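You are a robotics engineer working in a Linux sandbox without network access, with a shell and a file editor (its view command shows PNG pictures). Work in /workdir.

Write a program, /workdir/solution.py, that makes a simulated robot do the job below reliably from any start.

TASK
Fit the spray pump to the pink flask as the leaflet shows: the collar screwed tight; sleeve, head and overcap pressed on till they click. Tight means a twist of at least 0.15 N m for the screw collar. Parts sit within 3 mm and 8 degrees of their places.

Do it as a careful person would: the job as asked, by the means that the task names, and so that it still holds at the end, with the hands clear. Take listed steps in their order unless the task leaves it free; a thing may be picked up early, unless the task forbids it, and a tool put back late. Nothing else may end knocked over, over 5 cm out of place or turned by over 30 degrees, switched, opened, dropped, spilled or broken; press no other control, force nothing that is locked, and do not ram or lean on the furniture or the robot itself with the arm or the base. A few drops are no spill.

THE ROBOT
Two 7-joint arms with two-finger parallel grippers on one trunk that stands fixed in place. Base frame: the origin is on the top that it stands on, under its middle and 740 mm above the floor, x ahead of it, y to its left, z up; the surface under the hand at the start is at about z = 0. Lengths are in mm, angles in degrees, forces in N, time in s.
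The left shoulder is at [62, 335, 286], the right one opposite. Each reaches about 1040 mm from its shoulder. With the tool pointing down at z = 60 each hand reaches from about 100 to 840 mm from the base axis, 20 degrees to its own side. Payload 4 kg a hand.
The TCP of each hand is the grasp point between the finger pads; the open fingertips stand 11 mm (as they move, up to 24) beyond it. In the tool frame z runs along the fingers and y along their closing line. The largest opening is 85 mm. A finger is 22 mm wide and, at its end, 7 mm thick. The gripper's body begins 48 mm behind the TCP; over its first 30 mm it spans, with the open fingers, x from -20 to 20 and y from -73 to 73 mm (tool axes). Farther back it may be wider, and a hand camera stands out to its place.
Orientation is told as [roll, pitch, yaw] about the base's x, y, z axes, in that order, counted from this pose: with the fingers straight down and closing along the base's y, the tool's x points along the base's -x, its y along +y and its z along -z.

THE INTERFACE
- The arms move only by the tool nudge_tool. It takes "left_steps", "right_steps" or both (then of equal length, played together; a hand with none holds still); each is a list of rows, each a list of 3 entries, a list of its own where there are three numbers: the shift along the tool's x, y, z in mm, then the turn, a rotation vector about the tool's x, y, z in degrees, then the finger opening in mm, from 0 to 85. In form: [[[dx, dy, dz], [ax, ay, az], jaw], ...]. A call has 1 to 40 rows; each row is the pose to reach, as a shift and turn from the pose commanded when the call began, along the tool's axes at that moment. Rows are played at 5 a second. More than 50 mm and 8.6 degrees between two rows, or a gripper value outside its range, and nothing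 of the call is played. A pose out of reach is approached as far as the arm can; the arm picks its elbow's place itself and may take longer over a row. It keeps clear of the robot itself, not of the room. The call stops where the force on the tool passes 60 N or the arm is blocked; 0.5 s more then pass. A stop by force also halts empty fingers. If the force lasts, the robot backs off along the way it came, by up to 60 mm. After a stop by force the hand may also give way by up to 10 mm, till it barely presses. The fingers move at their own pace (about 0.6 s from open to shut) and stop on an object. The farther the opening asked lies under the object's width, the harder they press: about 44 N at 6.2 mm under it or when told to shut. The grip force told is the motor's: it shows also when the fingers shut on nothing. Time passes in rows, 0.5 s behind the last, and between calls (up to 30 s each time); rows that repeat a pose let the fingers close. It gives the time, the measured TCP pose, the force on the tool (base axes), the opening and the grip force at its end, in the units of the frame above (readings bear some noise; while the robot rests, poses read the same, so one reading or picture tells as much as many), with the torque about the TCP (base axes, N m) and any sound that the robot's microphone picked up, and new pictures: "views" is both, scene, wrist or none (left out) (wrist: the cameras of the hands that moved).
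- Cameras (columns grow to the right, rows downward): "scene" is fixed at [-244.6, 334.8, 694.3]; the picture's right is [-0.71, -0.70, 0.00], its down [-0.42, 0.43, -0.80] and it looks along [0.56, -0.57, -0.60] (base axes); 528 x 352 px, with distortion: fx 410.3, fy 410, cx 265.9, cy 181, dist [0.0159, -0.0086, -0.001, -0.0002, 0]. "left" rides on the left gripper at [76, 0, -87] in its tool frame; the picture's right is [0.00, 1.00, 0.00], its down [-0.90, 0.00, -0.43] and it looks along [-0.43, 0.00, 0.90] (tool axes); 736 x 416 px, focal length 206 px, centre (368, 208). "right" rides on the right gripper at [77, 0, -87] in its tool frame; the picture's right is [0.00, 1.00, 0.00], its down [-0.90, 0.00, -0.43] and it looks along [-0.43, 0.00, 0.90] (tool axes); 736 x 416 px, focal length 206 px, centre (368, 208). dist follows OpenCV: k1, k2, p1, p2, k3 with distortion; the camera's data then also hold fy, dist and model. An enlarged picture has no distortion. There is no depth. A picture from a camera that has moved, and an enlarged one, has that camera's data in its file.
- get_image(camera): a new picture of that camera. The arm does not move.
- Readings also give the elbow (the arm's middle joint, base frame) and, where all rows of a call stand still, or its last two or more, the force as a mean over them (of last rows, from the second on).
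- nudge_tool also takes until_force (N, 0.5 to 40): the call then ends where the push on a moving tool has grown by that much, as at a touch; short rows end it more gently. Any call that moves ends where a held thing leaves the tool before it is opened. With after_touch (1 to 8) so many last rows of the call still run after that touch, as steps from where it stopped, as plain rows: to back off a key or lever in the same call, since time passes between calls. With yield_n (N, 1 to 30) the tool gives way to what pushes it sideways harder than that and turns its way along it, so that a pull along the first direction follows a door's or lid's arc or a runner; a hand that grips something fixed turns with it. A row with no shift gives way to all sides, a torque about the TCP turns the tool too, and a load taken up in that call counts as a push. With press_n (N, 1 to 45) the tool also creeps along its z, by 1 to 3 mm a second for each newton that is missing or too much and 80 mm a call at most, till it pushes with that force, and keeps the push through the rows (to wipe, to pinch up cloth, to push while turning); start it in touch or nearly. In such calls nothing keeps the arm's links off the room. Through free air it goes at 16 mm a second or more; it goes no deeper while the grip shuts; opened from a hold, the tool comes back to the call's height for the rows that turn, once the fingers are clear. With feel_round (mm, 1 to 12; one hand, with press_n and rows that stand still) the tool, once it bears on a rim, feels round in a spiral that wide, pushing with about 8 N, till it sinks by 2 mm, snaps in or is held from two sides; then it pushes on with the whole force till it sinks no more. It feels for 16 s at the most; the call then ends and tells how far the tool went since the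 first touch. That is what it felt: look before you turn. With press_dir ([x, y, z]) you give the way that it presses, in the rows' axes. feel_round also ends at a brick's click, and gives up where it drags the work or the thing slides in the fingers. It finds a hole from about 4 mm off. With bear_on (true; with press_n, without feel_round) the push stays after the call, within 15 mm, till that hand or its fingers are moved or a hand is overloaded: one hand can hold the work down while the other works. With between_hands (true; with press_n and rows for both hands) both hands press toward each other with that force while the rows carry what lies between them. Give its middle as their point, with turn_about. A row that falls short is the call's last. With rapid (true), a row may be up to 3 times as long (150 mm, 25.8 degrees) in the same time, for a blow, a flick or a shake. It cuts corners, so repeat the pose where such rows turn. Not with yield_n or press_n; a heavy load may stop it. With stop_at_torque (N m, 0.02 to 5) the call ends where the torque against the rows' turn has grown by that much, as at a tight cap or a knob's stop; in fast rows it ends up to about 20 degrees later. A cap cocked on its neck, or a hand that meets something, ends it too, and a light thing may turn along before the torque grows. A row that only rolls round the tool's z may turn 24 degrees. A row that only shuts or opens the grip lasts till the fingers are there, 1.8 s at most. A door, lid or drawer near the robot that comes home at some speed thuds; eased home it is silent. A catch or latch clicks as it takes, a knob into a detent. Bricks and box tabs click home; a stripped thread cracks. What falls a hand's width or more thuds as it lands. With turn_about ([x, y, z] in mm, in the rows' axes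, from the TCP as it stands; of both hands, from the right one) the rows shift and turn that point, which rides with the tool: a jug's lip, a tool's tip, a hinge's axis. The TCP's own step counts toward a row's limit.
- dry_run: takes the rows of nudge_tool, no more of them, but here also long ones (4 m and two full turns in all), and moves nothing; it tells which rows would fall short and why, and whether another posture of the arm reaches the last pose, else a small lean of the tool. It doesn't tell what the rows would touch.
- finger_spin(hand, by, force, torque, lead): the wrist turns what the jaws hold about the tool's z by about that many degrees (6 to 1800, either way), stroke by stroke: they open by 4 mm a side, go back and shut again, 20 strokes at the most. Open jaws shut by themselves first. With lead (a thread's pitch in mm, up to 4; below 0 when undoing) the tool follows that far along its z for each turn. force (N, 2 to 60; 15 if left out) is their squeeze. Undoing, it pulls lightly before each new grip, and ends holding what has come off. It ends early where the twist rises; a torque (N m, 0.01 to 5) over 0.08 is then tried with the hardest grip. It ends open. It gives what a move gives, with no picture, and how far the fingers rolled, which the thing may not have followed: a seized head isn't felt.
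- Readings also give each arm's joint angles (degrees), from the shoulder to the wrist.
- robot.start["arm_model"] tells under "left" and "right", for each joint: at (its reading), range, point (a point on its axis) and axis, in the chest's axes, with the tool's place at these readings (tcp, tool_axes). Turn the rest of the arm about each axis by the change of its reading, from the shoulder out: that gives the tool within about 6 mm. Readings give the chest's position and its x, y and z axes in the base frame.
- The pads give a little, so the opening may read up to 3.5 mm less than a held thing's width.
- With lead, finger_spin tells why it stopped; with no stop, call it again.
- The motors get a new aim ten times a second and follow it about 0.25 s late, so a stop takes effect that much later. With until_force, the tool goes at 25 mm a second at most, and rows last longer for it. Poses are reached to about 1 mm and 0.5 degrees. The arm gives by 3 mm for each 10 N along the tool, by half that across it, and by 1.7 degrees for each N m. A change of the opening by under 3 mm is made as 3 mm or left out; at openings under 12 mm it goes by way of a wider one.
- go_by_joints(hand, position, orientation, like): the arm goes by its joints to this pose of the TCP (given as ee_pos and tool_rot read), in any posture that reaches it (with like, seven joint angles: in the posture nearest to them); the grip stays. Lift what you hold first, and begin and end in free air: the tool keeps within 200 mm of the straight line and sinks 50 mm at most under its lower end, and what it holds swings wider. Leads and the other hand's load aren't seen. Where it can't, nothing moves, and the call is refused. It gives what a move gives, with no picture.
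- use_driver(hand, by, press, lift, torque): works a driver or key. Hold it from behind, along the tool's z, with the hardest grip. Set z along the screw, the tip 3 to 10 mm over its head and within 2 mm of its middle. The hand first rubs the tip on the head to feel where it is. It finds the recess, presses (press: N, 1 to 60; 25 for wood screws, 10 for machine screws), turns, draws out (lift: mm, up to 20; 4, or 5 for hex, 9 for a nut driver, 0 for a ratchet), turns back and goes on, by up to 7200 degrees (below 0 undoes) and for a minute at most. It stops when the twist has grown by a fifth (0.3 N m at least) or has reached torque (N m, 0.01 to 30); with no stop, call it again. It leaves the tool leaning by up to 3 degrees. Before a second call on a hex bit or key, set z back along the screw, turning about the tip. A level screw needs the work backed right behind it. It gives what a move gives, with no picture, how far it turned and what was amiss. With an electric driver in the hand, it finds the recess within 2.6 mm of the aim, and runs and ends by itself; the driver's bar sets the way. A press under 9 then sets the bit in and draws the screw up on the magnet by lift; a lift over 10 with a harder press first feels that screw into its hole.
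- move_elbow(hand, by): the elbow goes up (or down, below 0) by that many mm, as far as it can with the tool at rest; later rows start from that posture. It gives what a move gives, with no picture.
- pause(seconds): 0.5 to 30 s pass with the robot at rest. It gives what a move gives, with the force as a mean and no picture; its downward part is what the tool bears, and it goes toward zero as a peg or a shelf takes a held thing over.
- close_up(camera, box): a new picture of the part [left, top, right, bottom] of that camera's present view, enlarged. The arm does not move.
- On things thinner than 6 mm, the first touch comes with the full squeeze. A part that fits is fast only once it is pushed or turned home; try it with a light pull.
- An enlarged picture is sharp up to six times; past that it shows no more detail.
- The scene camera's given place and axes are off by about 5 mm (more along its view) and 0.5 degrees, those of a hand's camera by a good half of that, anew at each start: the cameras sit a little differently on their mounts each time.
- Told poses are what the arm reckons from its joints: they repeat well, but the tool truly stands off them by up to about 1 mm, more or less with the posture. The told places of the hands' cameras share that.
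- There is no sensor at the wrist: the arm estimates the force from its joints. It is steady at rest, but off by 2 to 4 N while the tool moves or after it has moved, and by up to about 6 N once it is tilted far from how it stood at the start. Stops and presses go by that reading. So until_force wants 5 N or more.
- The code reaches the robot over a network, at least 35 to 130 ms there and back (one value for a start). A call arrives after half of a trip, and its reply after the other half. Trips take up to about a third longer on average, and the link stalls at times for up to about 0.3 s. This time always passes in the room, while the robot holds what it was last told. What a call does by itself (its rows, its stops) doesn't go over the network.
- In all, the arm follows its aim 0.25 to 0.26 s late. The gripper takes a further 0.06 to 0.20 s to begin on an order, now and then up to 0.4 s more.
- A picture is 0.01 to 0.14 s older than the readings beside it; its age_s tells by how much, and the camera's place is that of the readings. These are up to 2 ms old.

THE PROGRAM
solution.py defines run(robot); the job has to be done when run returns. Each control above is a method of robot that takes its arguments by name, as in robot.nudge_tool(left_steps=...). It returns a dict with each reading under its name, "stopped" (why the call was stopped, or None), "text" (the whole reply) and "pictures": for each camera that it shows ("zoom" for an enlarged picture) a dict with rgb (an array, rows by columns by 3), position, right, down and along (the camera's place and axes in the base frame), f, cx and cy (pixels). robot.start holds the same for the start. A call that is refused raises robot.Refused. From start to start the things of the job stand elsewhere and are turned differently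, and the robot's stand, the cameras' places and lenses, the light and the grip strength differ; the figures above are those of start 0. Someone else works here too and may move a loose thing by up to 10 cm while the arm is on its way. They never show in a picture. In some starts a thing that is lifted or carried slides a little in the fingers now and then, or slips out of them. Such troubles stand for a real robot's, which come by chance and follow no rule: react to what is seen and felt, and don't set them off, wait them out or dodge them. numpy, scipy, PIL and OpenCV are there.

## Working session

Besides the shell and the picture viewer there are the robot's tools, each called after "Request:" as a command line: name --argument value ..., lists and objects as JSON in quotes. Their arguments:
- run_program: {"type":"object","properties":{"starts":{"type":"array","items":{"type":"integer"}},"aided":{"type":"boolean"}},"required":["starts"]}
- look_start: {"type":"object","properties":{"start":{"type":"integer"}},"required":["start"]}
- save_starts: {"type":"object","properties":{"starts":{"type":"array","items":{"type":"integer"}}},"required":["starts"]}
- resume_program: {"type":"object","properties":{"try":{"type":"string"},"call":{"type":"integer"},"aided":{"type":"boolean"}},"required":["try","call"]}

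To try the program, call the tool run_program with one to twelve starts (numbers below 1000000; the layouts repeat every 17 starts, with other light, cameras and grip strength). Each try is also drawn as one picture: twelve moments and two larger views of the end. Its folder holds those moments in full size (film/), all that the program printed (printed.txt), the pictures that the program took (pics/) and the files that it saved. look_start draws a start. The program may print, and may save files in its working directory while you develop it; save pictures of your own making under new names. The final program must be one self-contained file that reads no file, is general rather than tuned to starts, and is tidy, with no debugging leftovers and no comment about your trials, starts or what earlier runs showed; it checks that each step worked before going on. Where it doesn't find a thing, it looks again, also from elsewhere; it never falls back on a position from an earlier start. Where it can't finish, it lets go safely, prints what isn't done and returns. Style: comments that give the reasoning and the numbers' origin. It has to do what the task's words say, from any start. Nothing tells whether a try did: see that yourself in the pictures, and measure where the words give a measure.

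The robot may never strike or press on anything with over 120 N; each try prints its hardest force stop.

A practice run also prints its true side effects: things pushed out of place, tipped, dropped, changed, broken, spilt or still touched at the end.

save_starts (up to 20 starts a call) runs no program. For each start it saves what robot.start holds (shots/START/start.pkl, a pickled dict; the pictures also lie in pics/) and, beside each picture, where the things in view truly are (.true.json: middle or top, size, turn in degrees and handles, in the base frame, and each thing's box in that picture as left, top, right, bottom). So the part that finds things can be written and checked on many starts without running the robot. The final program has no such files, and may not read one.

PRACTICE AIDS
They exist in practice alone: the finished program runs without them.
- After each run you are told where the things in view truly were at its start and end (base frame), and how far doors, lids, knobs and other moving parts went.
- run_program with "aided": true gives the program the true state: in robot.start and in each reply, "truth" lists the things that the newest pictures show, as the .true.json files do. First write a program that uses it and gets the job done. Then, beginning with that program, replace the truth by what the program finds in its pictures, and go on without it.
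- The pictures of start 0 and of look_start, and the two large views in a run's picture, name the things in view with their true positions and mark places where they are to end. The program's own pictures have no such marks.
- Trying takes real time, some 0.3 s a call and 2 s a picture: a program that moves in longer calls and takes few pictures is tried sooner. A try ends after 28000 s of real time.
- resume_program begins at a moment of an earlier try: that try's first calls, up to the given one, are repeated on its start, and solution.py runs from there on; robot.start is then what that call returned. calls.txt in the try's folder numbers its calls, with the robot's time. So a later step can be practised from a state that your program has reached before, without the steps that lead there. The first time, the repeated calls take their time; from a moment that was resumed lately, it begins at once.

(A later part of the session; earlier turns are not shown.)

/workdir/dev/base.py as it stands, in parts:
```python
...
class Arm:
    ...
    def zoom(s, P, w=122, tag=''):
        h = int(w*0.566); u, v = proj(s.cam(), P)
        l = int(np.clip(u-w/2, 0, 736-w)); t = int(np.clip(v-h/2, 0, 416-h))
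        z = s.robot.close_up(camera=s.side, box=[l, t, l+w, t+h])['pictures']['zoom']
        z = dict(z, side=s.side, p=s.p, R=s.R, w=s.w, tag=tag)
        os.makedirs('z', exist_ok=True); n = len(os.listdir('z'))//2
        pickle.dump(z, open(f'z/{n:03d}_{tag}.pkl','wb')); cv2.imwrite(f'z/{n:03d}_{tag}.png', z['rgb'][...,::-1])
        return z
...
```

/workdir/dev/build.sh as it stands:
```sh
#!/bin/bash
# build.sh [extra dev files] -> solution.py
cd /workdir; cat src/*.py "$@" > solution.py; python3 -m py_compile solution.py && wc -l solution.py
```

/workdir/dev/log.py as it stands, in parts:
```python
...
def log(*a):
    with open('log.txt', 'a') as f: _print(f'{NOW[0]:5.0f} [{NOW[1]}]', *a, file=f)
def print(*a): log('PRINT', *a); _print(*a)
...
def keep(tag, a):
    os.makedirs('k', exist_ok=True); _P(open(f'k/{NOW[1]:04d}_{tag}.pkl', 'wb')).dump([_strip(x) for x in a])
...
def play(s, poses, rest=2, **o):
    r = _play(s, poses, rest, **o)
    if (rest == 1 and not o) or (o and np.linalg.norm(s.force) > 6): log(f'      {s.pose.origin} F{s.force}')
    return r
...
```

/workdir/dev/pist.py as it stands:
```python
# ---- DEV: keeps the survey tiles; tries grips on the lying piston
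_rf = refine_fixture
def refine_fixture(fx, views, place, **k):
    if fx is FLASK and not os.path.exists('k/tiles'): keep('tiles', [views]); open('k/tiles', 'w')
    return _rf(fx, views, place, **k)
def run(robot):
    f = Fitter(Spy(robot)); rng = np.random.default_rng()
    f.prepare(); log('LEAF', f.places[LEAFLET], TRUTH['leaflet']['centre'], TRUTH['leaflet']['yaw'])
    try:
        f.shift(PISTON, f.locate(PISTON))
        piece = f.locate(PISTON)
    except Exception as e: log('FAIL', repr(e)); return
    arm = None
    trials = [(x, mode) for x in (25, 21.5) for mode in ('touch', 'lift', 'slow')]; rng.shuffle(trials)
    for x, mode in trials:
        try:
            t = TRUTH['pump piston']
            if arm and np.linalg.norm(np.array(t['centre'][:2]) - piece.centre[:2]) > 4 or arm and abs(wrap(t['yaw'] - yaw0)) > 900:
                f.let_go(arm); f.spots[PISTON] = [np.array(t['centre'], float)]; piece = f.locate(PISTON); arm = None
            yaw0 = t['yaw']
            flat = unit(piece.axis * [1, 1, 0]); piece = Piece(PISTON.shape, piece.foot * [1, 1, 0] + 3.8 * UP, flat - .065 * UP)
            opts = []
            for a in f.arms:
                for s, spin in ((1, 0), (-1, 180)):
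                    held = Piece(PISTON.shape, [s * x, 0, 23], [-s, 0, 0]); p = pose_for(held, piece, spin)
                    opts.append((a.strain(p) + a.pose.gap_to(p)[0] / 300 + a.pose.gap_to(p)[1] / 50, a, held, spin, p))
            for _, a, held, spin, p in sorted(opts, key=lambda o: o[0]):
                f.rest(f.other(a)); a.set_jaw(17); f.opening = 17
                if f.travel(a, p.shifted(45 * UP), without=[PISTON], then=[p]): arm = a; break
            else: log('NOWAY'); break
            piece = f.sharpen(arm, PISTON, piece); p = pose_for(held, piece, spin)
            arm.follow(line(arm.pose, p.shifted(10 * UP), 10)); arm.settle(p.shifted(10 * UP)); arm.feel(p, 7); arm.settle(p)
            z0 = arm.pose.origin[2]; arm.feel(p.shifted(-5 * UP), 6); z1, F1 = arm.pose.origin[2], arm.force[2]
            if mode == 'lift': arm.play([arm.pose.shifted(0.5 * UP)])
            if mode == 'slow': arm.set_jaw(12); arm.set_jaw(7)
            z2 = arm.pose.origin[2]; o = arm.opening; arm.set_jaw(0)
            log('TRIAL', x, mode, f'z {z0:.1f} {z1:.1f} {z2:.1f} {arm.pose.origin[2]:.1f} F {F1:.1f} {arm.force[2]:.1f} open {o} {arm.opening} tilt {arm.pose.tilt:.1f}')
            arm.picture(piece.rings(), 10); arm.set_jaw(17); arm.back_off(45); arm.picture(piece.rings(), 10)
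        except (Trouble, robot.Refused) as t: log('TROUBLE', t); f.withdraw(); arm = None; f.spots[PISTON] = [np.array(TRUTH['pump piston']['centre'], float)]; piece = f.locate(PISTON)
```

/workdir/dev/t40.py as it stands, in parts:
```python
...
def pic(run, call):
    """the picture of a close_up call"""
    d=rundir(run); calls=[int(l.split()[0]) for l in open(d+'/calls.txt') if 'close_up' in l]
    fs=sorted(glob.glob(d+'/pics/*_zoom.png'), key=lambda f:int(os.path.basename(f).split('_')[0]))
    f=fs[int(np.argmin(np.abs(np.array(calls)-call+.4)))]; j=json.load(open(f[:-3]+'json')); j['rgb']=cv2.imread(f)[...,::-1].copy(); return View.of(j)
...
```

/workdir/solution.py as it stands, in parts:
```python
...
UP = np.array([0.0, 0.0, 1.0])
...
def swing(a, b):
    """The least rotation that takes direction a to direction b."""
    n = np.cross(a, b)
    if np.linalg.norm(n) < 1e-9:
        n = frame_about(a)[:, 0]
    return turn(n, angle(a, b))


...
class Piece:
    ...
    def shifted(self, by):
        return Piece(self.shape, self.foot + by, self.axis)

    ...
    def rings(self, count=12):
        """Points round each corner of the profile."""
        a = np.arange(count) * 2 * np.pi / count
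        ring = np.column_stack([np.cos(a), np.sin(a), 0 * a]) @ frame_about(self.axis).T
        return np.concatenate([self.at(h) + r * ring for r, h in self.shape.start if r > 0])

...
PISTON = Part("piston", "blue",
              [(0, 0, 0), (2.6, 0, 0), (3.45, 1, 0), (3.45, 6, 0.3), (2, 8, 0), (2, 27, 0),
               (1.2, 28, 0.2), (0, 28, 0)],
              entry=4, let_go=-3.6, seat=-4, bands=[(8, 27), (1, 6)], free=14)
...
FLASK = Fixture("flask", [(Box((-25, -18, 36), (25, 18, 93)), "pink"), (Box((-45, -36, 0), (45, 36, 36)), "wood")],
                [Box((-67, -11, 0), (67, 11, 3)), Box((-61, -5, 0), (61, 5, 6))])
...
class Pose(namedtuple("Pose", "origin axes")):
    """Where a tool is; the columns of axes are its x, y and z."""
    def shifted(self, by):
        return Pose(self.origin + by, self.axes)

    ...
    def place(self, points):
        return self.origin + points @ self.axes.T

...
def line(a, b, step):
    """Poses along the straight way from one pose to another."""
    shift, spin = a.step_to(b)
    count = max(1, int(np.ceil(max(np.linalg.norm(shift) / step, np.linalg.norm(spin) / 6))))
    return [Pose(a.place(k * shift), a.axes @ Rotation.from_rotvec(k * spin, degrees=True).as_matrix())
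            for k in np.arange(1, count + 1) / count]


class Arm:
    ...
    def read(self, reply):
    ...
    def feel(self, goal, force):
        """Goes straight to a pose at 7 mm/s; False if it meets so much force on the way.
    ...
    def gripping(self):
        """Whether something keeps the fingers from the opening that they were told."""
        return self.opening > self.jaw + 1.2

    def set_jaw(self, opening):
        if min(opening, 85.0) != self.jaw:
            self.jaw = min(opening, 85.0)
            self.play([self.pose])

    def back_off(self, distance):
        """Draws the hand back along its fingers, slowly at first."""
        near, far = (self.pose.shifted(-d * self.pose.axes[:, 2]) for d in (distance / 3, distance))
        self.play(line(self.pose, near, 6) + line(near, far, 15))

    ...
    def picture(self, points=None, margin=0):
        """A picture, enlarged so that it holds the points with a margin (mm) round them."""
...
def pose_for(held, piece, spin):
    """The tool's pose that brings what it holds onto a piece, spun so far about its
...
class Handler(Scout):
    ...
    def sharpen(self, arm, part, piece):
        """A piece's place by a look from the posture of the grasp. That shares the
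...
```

View /workdir/pics/m.png

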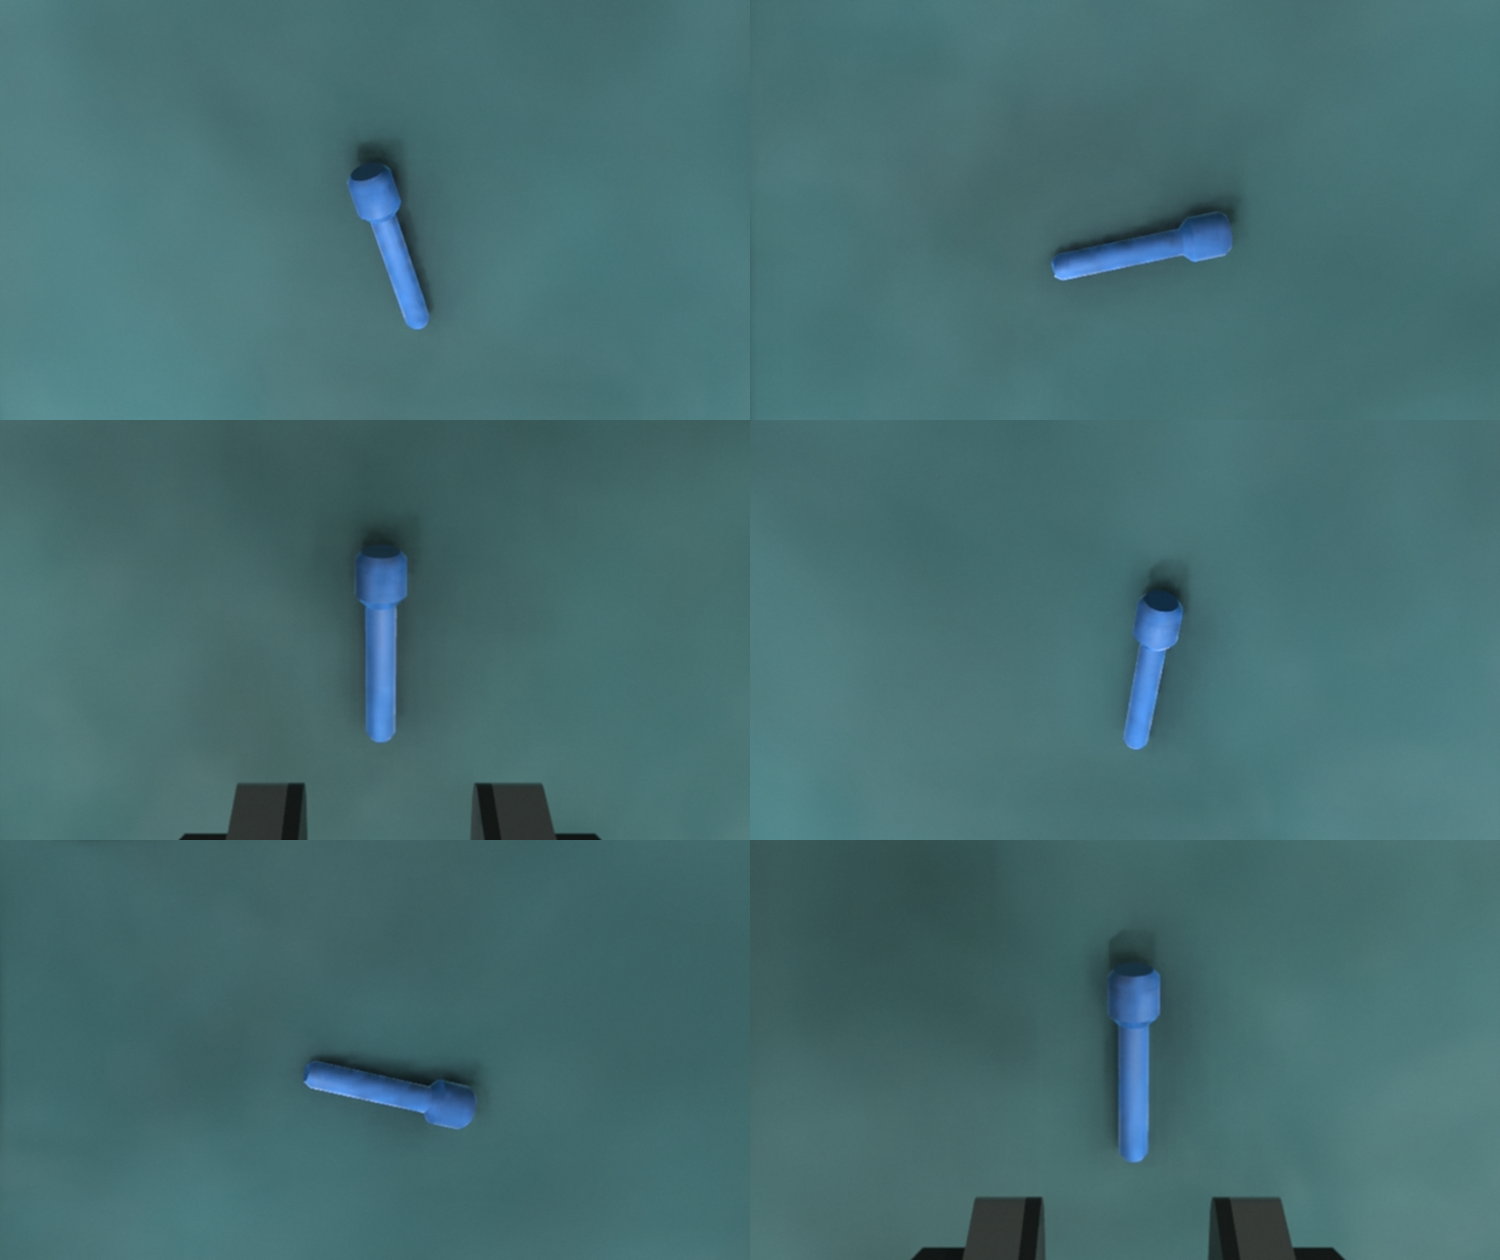

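```bash
cd /workdir; grep -n close_up runs/042_start1/calls.txt | awk '{print $1,$2}' | tr '\n' ' ' ; echo; ls runs/042_start1/pics/*zoom.png | sed 's/.*\///; s/_zoom.png//' | tr '\n' ' '; python3 -c "
from PIL import Image
import glob
fs=sorted(glob.glob('runs/042_start1/pics/*zoom.png'))
calls=[l.split()[0] for l in open('runs/042_start1/calls.txt') if 'close_up' in l]
m=dict(zip(calls,fs)); 
sel=[m[c] for c in calls if int(c) in (134,166,198,225,255,287)]
print(sel)
W=Image.new('RGB',(1500,1260))
for i,f in enumerate(sel):
    im=Image.open(f); W.paste(im.resize((750,420)),((i%2)*750,(i//2)*420))
W.save('pics/m.png')
"
```

```text
5:5 19.0 8:8 23.1 11:11 27.2 14:14 31.4 20:20 41.3 23:23 45.4 26:26 49.5 29:29 52.5 32:32 56.2 37:37 65.7 40:40 69.8 43:43 74.2 46:46 78.3 49:49 82.1 52:52 85.5 57:57 92.1 60:60 94.7 63:63 98.3 66:66 101.5 71:71 109.9 74:74 113.0 77:77 116.1 80:80 118.8 85:85 132.6 88:88 136.2 92:92 143.8 113:113 183.0 116:116 187.3 122:122 201.3 134:134 217.2 137:137 221.0 144:144 233.0 147:147 237.7 154:154 252.9 166:166 268.9 169:169 272.9 176:176 284.9 179:179 289.4 185:185 302.6 198:198 320.2 201:201 323.9 208:208 336.0 211:211 340.6 217:217 353.9 225:225 365.1 228:228 369.0 235:235 381.1 238:238 385.5 244:244 399.1 255:255 414.0 258:258 417.8 265:265 429.9 268:268 434.4 274:274 448.4 287:287 466.2 290:290 470.0 
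007 010 014 017 025 028 032 035 039 045 049 052 056 059 063 069 072 076 079 085 089 092 095 101 105 110 135 138 146 159 162 170 174 182 195 198 206 209 216 230 233 241 244 251 259 262 270 273 280 292 295 302 305 312 326 329 ['runs/042_start1/pics/159_zoom.png', 'runs/042_start1/pics/195_zoom.png', 'runs/042_start1/pics/230_zoom.png', 'runs/042_start1/pics/259_zoom.png', 'runs/042_start1/pics/292_zoom.png', 'runs/042_start1/pics/326_zoom.png']
```

View /workdir/pics/m.png

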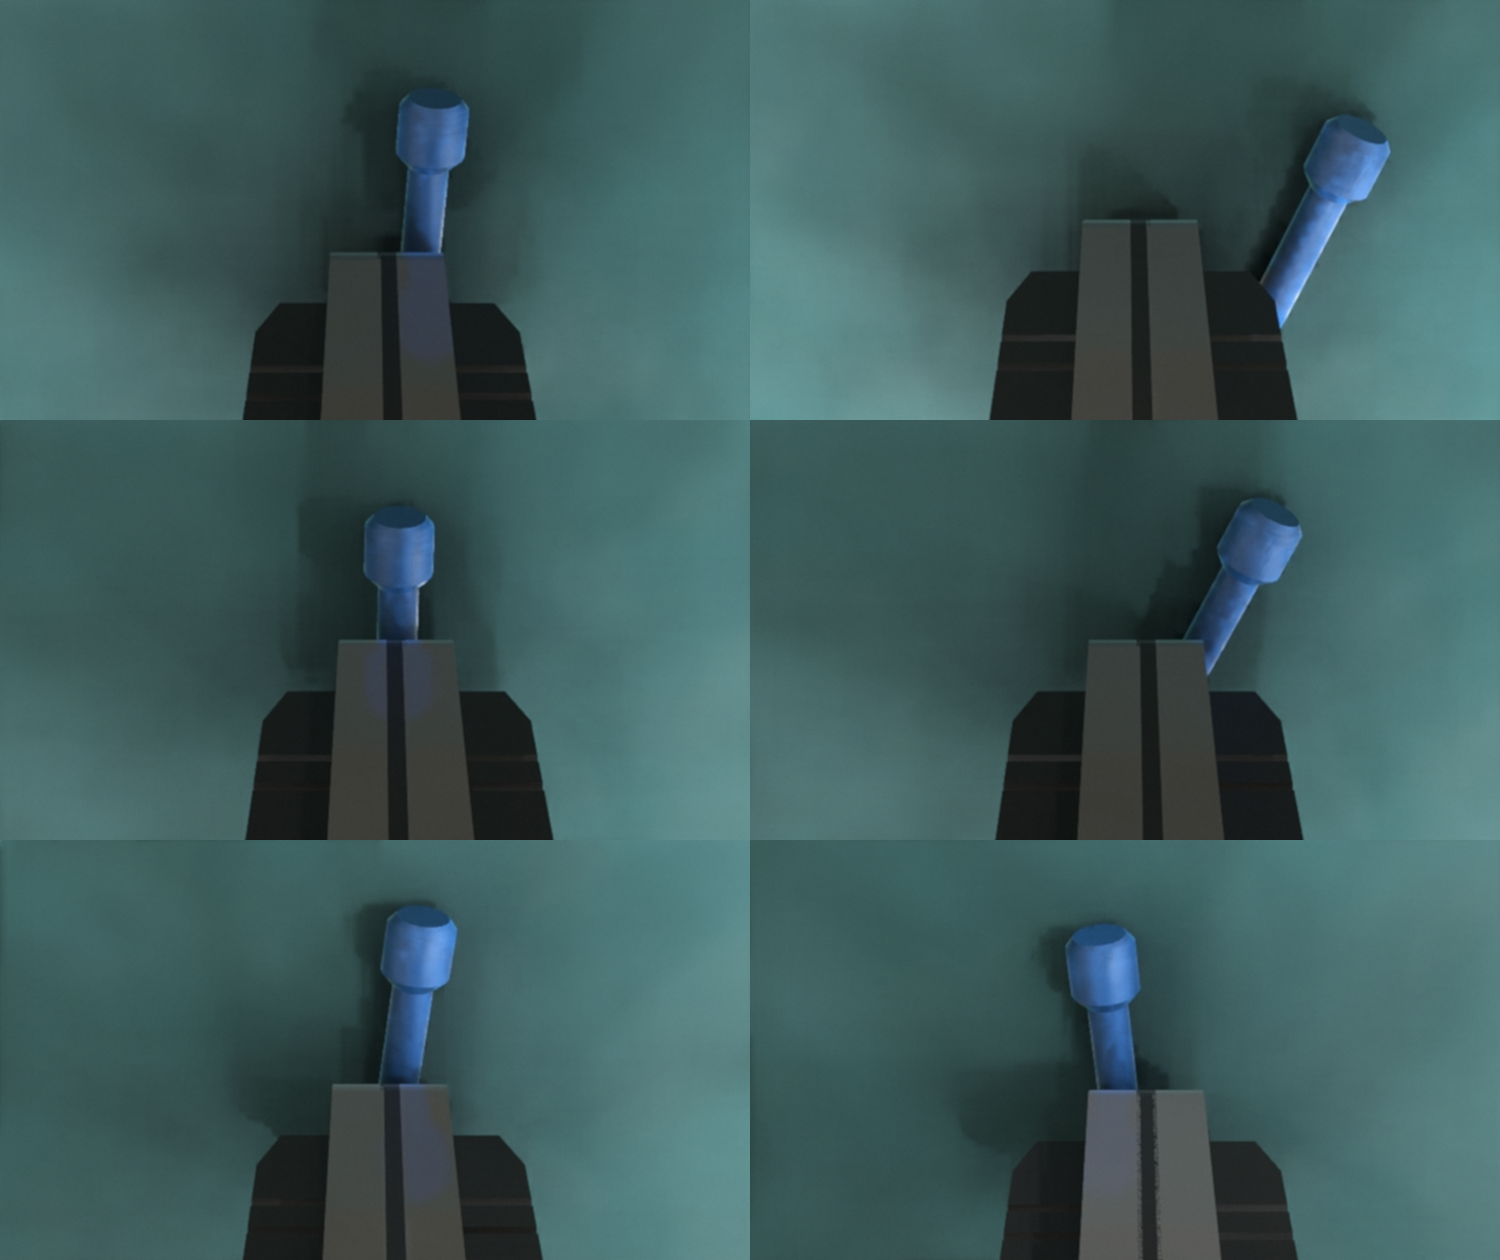

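```bash
cd /workdir; python3 - <<'E'
s=open('dev/pist.py').read()
s=s.replace("trials = [(x, mode) for x in (25, 21.5) for mode in ('touch', 'lift', 'slow')]","trials = [(x, mode) for x in (25, 21.5) for mode in ('flat', 'flatpress', 'backpress', 'press')]")
s=s.replace("piece = f.sharpen(arm, PISTON, piece); p = pose_for(held, piece, spin)\n","""piece = f.sharpen(arm, PISTON, piece); p = pose_for(held, piece, spin)
            if mode != 'press':
                z = p.axes[:, 2]; z2 = -UP if 'flat' in mode else z * [-1, -1, 1]
                ax = swing(z, z2) @ p.axes; tip = p.place(np.array([0, 0, 23.])); p = Pose(tip - 23 * ax[:, 2], ax)
""")
s=s.replace("            if mode == 'lift': arm.play([arm.pose.shifted(0.5 * UP)])\n            if mode == 'slow': arm.set_jaw(12); arm.set_jaw(7)\n","            if 'press' in mode: arm.play([arm.pose.shifted(-2.5 * UP)]); F1 = arm.force[2]\n")
s=s.replace("o = arm.opening; arm.set_jaw(0)","o = arm.opening; arm.jaw = 0; arm.read(robot.nudge_tool(**{arm.side + '_steps': [[[0, 0, 0], [0, 0, 0], 0]] * 3}))")
s=s.replace("arm.picture(piece.rings(), 10); arm.set_jaw(17); arm.back_off(45); arm.picture(piece.rings(), 10)","""
            if arm.gripping():
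                q = arm.pose; arm.play(line(q, q.shifted(10 * UP), 3)); log('   LIFTED', arm.opening); arm.picture(piece.rings(), 10); arm.feel(q.shifted(0.5 * UP), 5)
            arm.set_jaw(17); arm.back_off(45); arm.picture(piece.rings(), 10)""".lstrip())
s=s.replace("_rf = refine_fixture\ndef refine_fixture(fx, views, place, **k):\n    if fx is FLASK and not os.path.exists('k/tiles'): keep('tiles', [views]); open('k/tiles', 'w')\n    return _rf(fx, views, place, **k)\n","")
open('dev/pist.py','w').write(s)
E
cat dev/pist.py | tail -22; dev/build.sh dev/log.py dev/pist.py; python3 -m py_compile solution.py
```

```text
            opts = []
            for a in f.arms:
                for s, spin in ((1, 0), (-1, 180)):
                    held = Piece(PISTON.shape, [s * x, 0, 23], [-s, 0, 0]); p = pose_for(held, piece, spin)
                    opts.append((a.strain(p) + a.pose.gap_to(p)[0] / 300 + a.pose.gap_to(p)[1] / 50, a, held, spin, p))
            for _, a, held, spin, p in sorted(opts, key=lambda o: o[0]):
                f.rest(f.other(a)); a.set_jaw(17); f.opening = 17
                if f.travel(a, p.shifted(45 * UP), without=[PISTON], then=[p]): arm = a; break
            else: log('NOWAY'); break
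            piece = f.sharpen(arm, PISTON, piece); p = pose_for(held, piece, spin)
            if mode != 'press':
                z = p.axes[:, 2]; z2 = -UP if 'flat' in mode else z * [-1, -1, 1]
                ax = swing(z, z2) @ p.axes; tip = p.place(np.array([0, 0, 23.])); p = Pose(tip - 23 * ax[:, 2], ax)
            arm.follow(line(arm.pose, p.shifted(10 * UP), 10)); arm.settle(p.shifted(10 * UP)); arm.feel(p, 7); arm.settle(p)
            z0 = arm.pose.origin[2]; arm.feel(p.shifted(-5 * UP), 6); z1, F1 = arm.pose.origin[2], arm.force[2]
            if 'press' in mode: arm.play([arm.pose.shifted(-2.5 * UP)]); F1 = arm.force[2]
            z2 = arm.pose.origin[2]; o = arm.opening; arm.jaw = 0; arm.read(robot.nudge_tool(**{arm.side + '_steps': [[[0, 0, 0], [0, 0, 0], 0]] * 3}))
            log('TRIAL', x, mode, f'z {z0:.1f} {z1:.1f} {z2:.1f} {arm.pose.origin[2]:.1f} F {F1:.1f} {arm.force[2]:.1f} open {o} {arm.opening} tilt {arm.pose.tilt:.1f}')
            if arm.gripping():
                q = arm.pose; arm.play(line(q, q.shifted(10 * UP), 3)); log('   LIFTED', arm.opening); arm.picture(piece.rings(), 10); arm.feel(q.shifted(0.5 * UP), 5)
            arm.set_jaw(17); arm.back_off(45); arm.picture(piece.rings(), 10)
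        except (Trouble, robot.Refused) as t: log('TROUBLE', t); f.withdraw(); arm = None; f.spots[PISTON] = [np.array(TRUTH['pump piston']['centre'], float)]; piece = f.locate(PISTON)
2516 solution.py
```

Request:
run_program --starts '[1,14,7,9]' --aided true

```text
start 1: the program ran to its end; ended at 425 s after 286 calls; force stops 0; side effects: none; picture: runs/043_start1/film.png
truly, at the start (base frame, mm): neck seal middle [326.0, 252.0, 5.0], turned 110.0 degrees; pump body middle [261.0, 320.0, 54.0], turned -111.0 degrees; pump spring middle [157.0, 71.0, 9.0], turned 103.0 degrees; pump piston middle [211.0, 191.0, 30.0], turned -111.0 degrees; screw collar middle [211.0, 112.0, 13.0], turned -135.0 degrees; collar sleeve middle [222.0, -91.0, 11.0], turned 104.0 degrees; spray head middle [154.0, -4.0, 7.0], turned 14.0 degrees; spray overcap middle [173.0, -216.0, 21.0], turned 50.0 degrees; square spray flask middle [250.0, 0.0, 58.0], turned -90.0 degrees; leaflet middle [508.0, 131.0, 133.0], turned -82.0 degrees; pump holder middle [236.0, 257.0, 41.0], turned -111.0 degrees; closure holder middle [240.0, -220.0, 9.0], turned -90.0 degrees
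truly, at the end (base frame, mm): neck seal middle [326.0, 252.0, 5.0], turned 110.0 degrees; pump body middle [261.0, 321.0, 54.0], turned -111.0 degrees; pump piston middle [369.0, -197.0, 3.0], turned 87.0 degrees; screw collar middle [211.0, 112.0, 13.0], turned -135.0 degrees; collar sleeve middle [222.0, -91.0, 11.0], turned 104.0 degrees; spray head middle [154.0, -4.0, 7.0], turned 14.0 degrees; spray overcap middle [173.0, -216.0, 21.0], turned 50.0 degrees; closure holder middle [240.0, -220.0, 9.0], turned -90.0 degrees; square spray flask middle [250.0, 0.0, 58.0], turned -90.0 degrees; leaflet middle [508.0, 131.0, 133.0], turned -82.0 degrees

start 14: the program ran to its end; ended at 168 s after 105 calls; force stops 0; side effects: none; picture: runs/043_start14/film.png
truly, at the start (base frame, mm): neck seal middle [410.0, 323.0, 5.0], turned -106.0 degrees; pump body middle [308.0, 314.0, 54.0], turned -76.0 degrees; pump piston middle [341.0, 179.0, 30.0], turned -76.0 degrees; screw collar middle [288.0, 111.0, 13.0], turned 103.0 degrees; collar sleeve middle [278.0, -239.0, 11.0], turned 123.0 degrees; spray head middle [429.0, 13.0, 7.0], turned -92.0 degrees; spray overcap middle [340.0, -116.0, 19.0], turned 104.0 degrees; square spray flask middle [350.0, 50.0, 58.0], turned -90.0 degrees; leaflet middle [556.0, 148.0, 133.0], turned -88.0 degrees; closure holder middle [436.0, -188.0, 9.0], turned -71.0 degrees; pump holder middle [324.0, 247.0, 41.0], turned -76.0 degrees
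truly, at the end (base frame, mm): neck seal middle [410.0, 323.0, 5.0], turned -106.0 degrees; pump body middle [308.0, 314.0, 54.0], turned -76.0 degrees; pump piston middle [341.0, 179.0, 30.0], turned -62.0 degrees; screw collar middle [288.0, 111.0, 13.0], turned 103.0 degrees; spray head middle [429.0, 13.0, 7.0], turned -92.0 degrees; spray overcap middle [340.0, -116.0, 19.0], turned 104.0 degrees; pump holder middle [324.0, 247.0, 41.0], turned -76.0 degrees; square spray flask middle [350.0, 50.0, 58.0], turned -90.0 degrees; leaflet middle [556.0, 148.0, 133.0], turned -88.0 degrees; closure holder middle [436.0, -188.0, 9.0], turned -71.0 degrees

start 7: the program ran to its end; ended at 466 s after 302 calls; force stops 1, the hardest at 60 N; side effects: none; picture: runs/043_start7/film.png
truly, at the start (base frame, mm): neck seal middle [577.0, 37.0, 5.0], turned 99.0 degrees; pump body middle [875.0, -22.0, 54.0], turned -174.0 degrees; pump spring middle [692.0, -55.0, 9.0], turned -24.0 degrees; pump piston middle [738.0, -37.0, 30.0], turned -174.0 degrees; screw collar middle [715.0, 51.0, 13.0], turned -129.0 degrees; collar sleeve middle [524.0, -108.0, 11.0], turned -102.0 degrees; spray head middle [526.0, -12.0, 7.0], turned -124.0 degrees; spray overcap middle [291.0, -110.0, 21.0], turned -158.0 degrees; leaflet middle [587.0, -255.0, 133.0], turned 176.0 degrees; closure holder middle [380.0, -40.0, 9.0], turned -180.0 degrees; square spray flask middle [600.0, -50.0, 58.0], turned 180.0 degrees
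truly, at the end (base frame, mm): neck seal middle [577.0, 37.0, 5.0], turned 99.0 degrees; pump body middle [875.0, -22.0, 54.0], turned -174.0 degrees; pump spring middle [692.0, -55.0, 9.0], turned -24.0 degrees; pump piston middle [367.0, 198.0, 3.0], turned -36.0 degrees; screw collar middle [715.0, 51.0, 13.0], turned -129.0 degrees; collar sleeve middle [524.0, -108.0, 11.0], turned -102.0 degrees; spray head middle [526.0, -12.0, 7.0], turned -124.0 degrees; spray overcap middle [291.0, -110.0, 21.0], turned -158.0 degrees; closure holder middle [380.0, -40.0, 9.0], turned -180.0 degrees; square spray flask middle [600.0, -50.0, 58.0], turned 180.0 degrees

start 9: the program ran to its end; ended at 397 s after 286 calls; force stops 0; side effects: none; picture: runs/043_start9/film.png
truly, at the start (base frame, mm): neck seal middle [394.0, 169.0, 5.0], turned 45.0 degrees; pump body middle [261.0, 244.0, 54.0], turned -92.0 degrees; pump piston middle [256.0, 106.0, 30.0], turned -92.0 degrees; screw collar middle [413.0, -335.0, 13.0], turned 45.0 degrees; collar sleeve middle [255.0, 10.0, 11.0], turned 48.0 degrees; spray head middle [312.0, 45.0, 7.0], turned -94.0 degrees; spray overcap middle [357.0, -141.0, 21.0], turned -50.0 degrees; leaflet middle [562.0, -12.0, 133.0], turned -83.0 degrees; square spray flask middle [350.0, -50.0, 58.0], turned -90.0 degrees; closure holder middle [314.0, -246.0, 9.0], turned -88.0 degrees; pump holder middle [258.0, 176.0, 41.0], turned -92.0 degrees
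truly, at the end (base frame, mm): neck seal middle [394.0, 169.0, 5.0], turned 45.0 degrees; pump body middle [261.0, 244.0, 54.0], turned -92.0 degrees; pump piston middle [382.0, 77.0, 3.0], turned 55.0 degrees; screw collar middle [413.0, -335.0, 13.0], turned 45.0 degrees; collar sleeve middle [255.0, 10.0, 11.0], turned 48.0 degrees; spray head middle [312.0, 45.0, 7.0], turned -94.0 degrees; spray overcap middle [357.0, -141.0, 21.0], turned -50.0 degrees; square spray flask middle [350.0, -50.0, 58.0], turned -90.0 degrees; pump holder middle [258.0, 176.0, 41.0], turned -92.0 degrees; leaflet middle [562.0, -12.0, 133.0], turned -83.0 degrees; closure holder middle [314.0, -246.0, 9.0], turned -88.0 degrees
```

```bash
cd /workdir; grep -E "TRIAL|LIFTED|TROUBLE|FAIL|limit" runs/043_start*/log.txt | cut -c10-200; dev/L 043_start14 120 200; dev/L 042_start5 120 200
```

```text
start1/log.txt:  222 [136] TRIAL 21.5 flat z 25.2 24.2 24.2 24.0 F 5.5 8.6 open 16.7 4.1 tilt 0.2
start1/log.txt:  225 [137]    LIFTED 4.1
start1/log.txt:  243 [152] TRIAL 25 backpress z 25.1 24.8 24.8 24.6 F 3.4 4.3 open 16.7 4.1 tilt 3.5
start1/log.txt:  247 [153]    LIFTED 4.1
start1/log.txt:  268 [170] TRIAL 25 flat z 25.6 24.1 24.1 24.1 F 0.7 0.2 open 16.7 4.1 tilt 0.3
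start1/log.txt:  271 [171]    LIFTED 4.1
start1/log.txt:  294 [189] TRIAL 21.5 flatpress z 25.1 24.0 23.9 23.7 F 4.6 3.9 open 16.7 4.1 tilt 0.1
start1/log.txt:  297 [190]    LIFTED 4.1
start1/log.txt:  316 [205] TRIAL 21.5 press z 25.3 24.8 24.8 26.6 F 5.4 6.3 open 16.7 0.0 tilt 3.9
start1/log.txt:  365 [234] TRIAL 25 flatpress z 24.7 24.0 24.0 24.0 F 9.6 9.5 open 17.3 4.1 tilt 0.1
start1/log.txt:  369 [235]    LIFTED 4.1
start1/log.txt:  391 [253] TRIAL 21.5 backpress z 25.5 24.8 24.7 24.5 F 5.4 2.5 open 16.7 4.1 tilt 3.8
start1/log.txt:  394 [254]    LIFTED 4.1
start1/log.txt:  416 [272] TRIAL 25 press z 25.5 24.7 24.6 24.6 F 4.6 1.8 open 16.7 4.1 tilt 3.8
start1/log.txt:  419 [273]    LIFTED 4.1
start14/log.txt:  168 [105] FAIL Trouble('the right hand did not get where it should (the held thing left the tool)')
start7/log.txt:  236 [143] TRIAL 25 flat z 25.7 24.1 24.1 24.1 F 0.9 0.1 open 16.8 4.1 tilt 0.0
start7/log.txt:  240 [144]    LIFTED 4.1
start7/log.txt:  262 [162] TRIAL 21.5 press z 25.6 24.7 24.7 25.1 F 5.5 9.7 open 16.8 3.6 tilt 3.6
start7/log.txt:  265 [163]    LIFTED 0.0
start7/log.txt:  288 [180] TROUBLE the piston has been moved
start7/log.txt:  327 [200] TRIAL 25 flatpress z 25.1 24.4 24.4 24.3 F 4.0 5.1 open 17.2 4.1 tilt 0.2
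start7/log.txt:  330 [201]    LIFTED 4.1
start7/log.txt:  352 [219] TRIAL 21.5 backpress z 24.8 24.8 24.8 24.9 F 2.1 3.0 open 16.8 4.1 tilt 3.7
start7/log.txt:  356 [220]    LIFTED 4.1
start7/log.txt:  378 [238] TRIAL 25 press z 25.3 25.1 25.1 25.1 F 2.3 3.7 open 16.8 3.6 tilt 4.0
start7/log.txt:  382 [239]    ! nudge_tool stopped in row 3 (right hand): the force on the tool passed its limit at 60 N (the readings are from after the stop); the commanded pose is now the 
start7/log.txt:  382 [239]    LIFTED 0.0
start7/log.txt:  431 [270] TRIAL 25 backpress z 25.0 25.1 25.0 25.0 F 2.4 5.2 open 16.8 4.1 tilt 3.6
start7/log.txt:  435 [271]    LIFTED 4.1
start7/log.txt:  457 [289] TRIAL 21.5 flatpress z 24.5 24.3 24.2 24.5 F 9.9 8.4 open 16.8 4.1 tilt 0.3
start7/log.txt:  461 [290]    LIFTED 4.1
start9/log.txt:  211 [135] TRIAL 25 press z 25.2 25.2 25.1 24.9 F 4.9 6.9 open 16.8 3.6 tilt 3.2
start9/log.txt:  215 [136]    LIFTED 3.6
start9/log.txt:  236 [154] TRIAL 21.5 backpress z 25.8 25.3 25.3 25.2 F 3.5 5.2 open 16.8 4.0 tilt 3.6
start9/log.txt:  239 [155]    LIFTED 4.0
start9/log.txt:  255 [169] TRIAL 25 flat z 25.5 24.4 24.4 24.5 F 2.1 3.6 open 16.8 4.0 tilt 0.0
start9/log.txt:  258 [170]    LIFTED 4.0
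start9/log.txt:  279 [188] TRIAL 21.5 press z 25.5 25.3 25.3 25.2 F 4.2 6.4 open 17.2 3.6 tilt 4.1
start9/log.txt:  282 [189]    LIFTED 3.6
start9/log.txt:  303 [207] TRIAL 21.5 flatpress z 25.6 24.6 24.6 24.4 F 5.5 8.0 open 16.8 4.0 tilt 0.2
start9/log.txt:  306 [208]    LIFTED 4.0
start9/log.txt:  340 [235] TRIAL 25 flatpress z 25.8 24.5 24.5 24.2 F 4.2 4.2 open 16.8 4.0 tilt 0.1
start9/log.txt:  344 [236]    LIFTED 4.0
start9/log.txt:  365 [254] TRIAL 25 backpress z 25.2 25.2 25.2 25.2 F 4.1 5.6 open 16.8 4.0 tilt 3.3
start9/log.txt:  368 [255]    LIFTED 4.0
start9/log.txt:  388 [272] TRIAL 21.5 flat z 25.4 24.5 24.5 24.5 F 0.7 0.0 open 16.8 4.0 tilt 0.1
start9/log.txt:  391 [273]    LIFTED 4.0
 133 [87] examine piston [341.17 181.39 23 ] -> <[341.31 180.2 16 ] ax[0 -0 1.]> T[341, 179, 30] tilt0 z[16, 44] 
 165 [104] YAW pump piston -76.0 [342, 179, 30] 0
 167 [105] YAW pump piston -62.0 [341, 179, 30] 0
 168 [105] ! nudge_tool stopped in row 6 (right hand): the held thing left the tool; the commanded pose is now the measured one
 168 [105] take piston G(right held<[8.77 0 38.13] ax[-0.71 0 -0.71]> spin126 open17) RAISED Trouble('the right hand did not get where it should (the held thing left the tool)') T[341, 179, 
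 168 [105] FAIL Trouble('the right hand did not get where it should (the held thing left the tool)')
 122 [83] survey [4] -> None flask[299.9 -50.08 269.94] walls[300.26 -50.62 266.65] leaflet[544.39 -109.58 273.08] pump holder[173.52 107.12 242.25] closure holder[342.27 -289.37 271.23]
 122 [83] LEAF [544.39 -109.58 273.08] [547, -122, 133] -87.0
 142 [91] examine piston [139.66 44.75 23 ] -> <[141.52 44.71 16 ] ax[-0 -0 1.]> T[141, 46, 30] tilt0 z[16, 44] 
 170 [108] YAW pump piston -117.0 [142, 46, 30] 1
 172 [109] YAW pump piston -105.0 [127, 19, 14] 148
 173 [109] ! nudge_tool stopped in row 6 (right hand): the held thing left the tool; the commanded pose is now the measured one
 173 [109] take piston G(right held<[8.77 0 38.13] ax[-0.71 0 -0.71]> spin210 open17) RAISED Trouble('the right hand did not get where it should (the held thing left the tool)') T[127, 19, 1
 173 [109] FAIL Trouble('the right hand did not get where it should (the held thing left the tool)')
```

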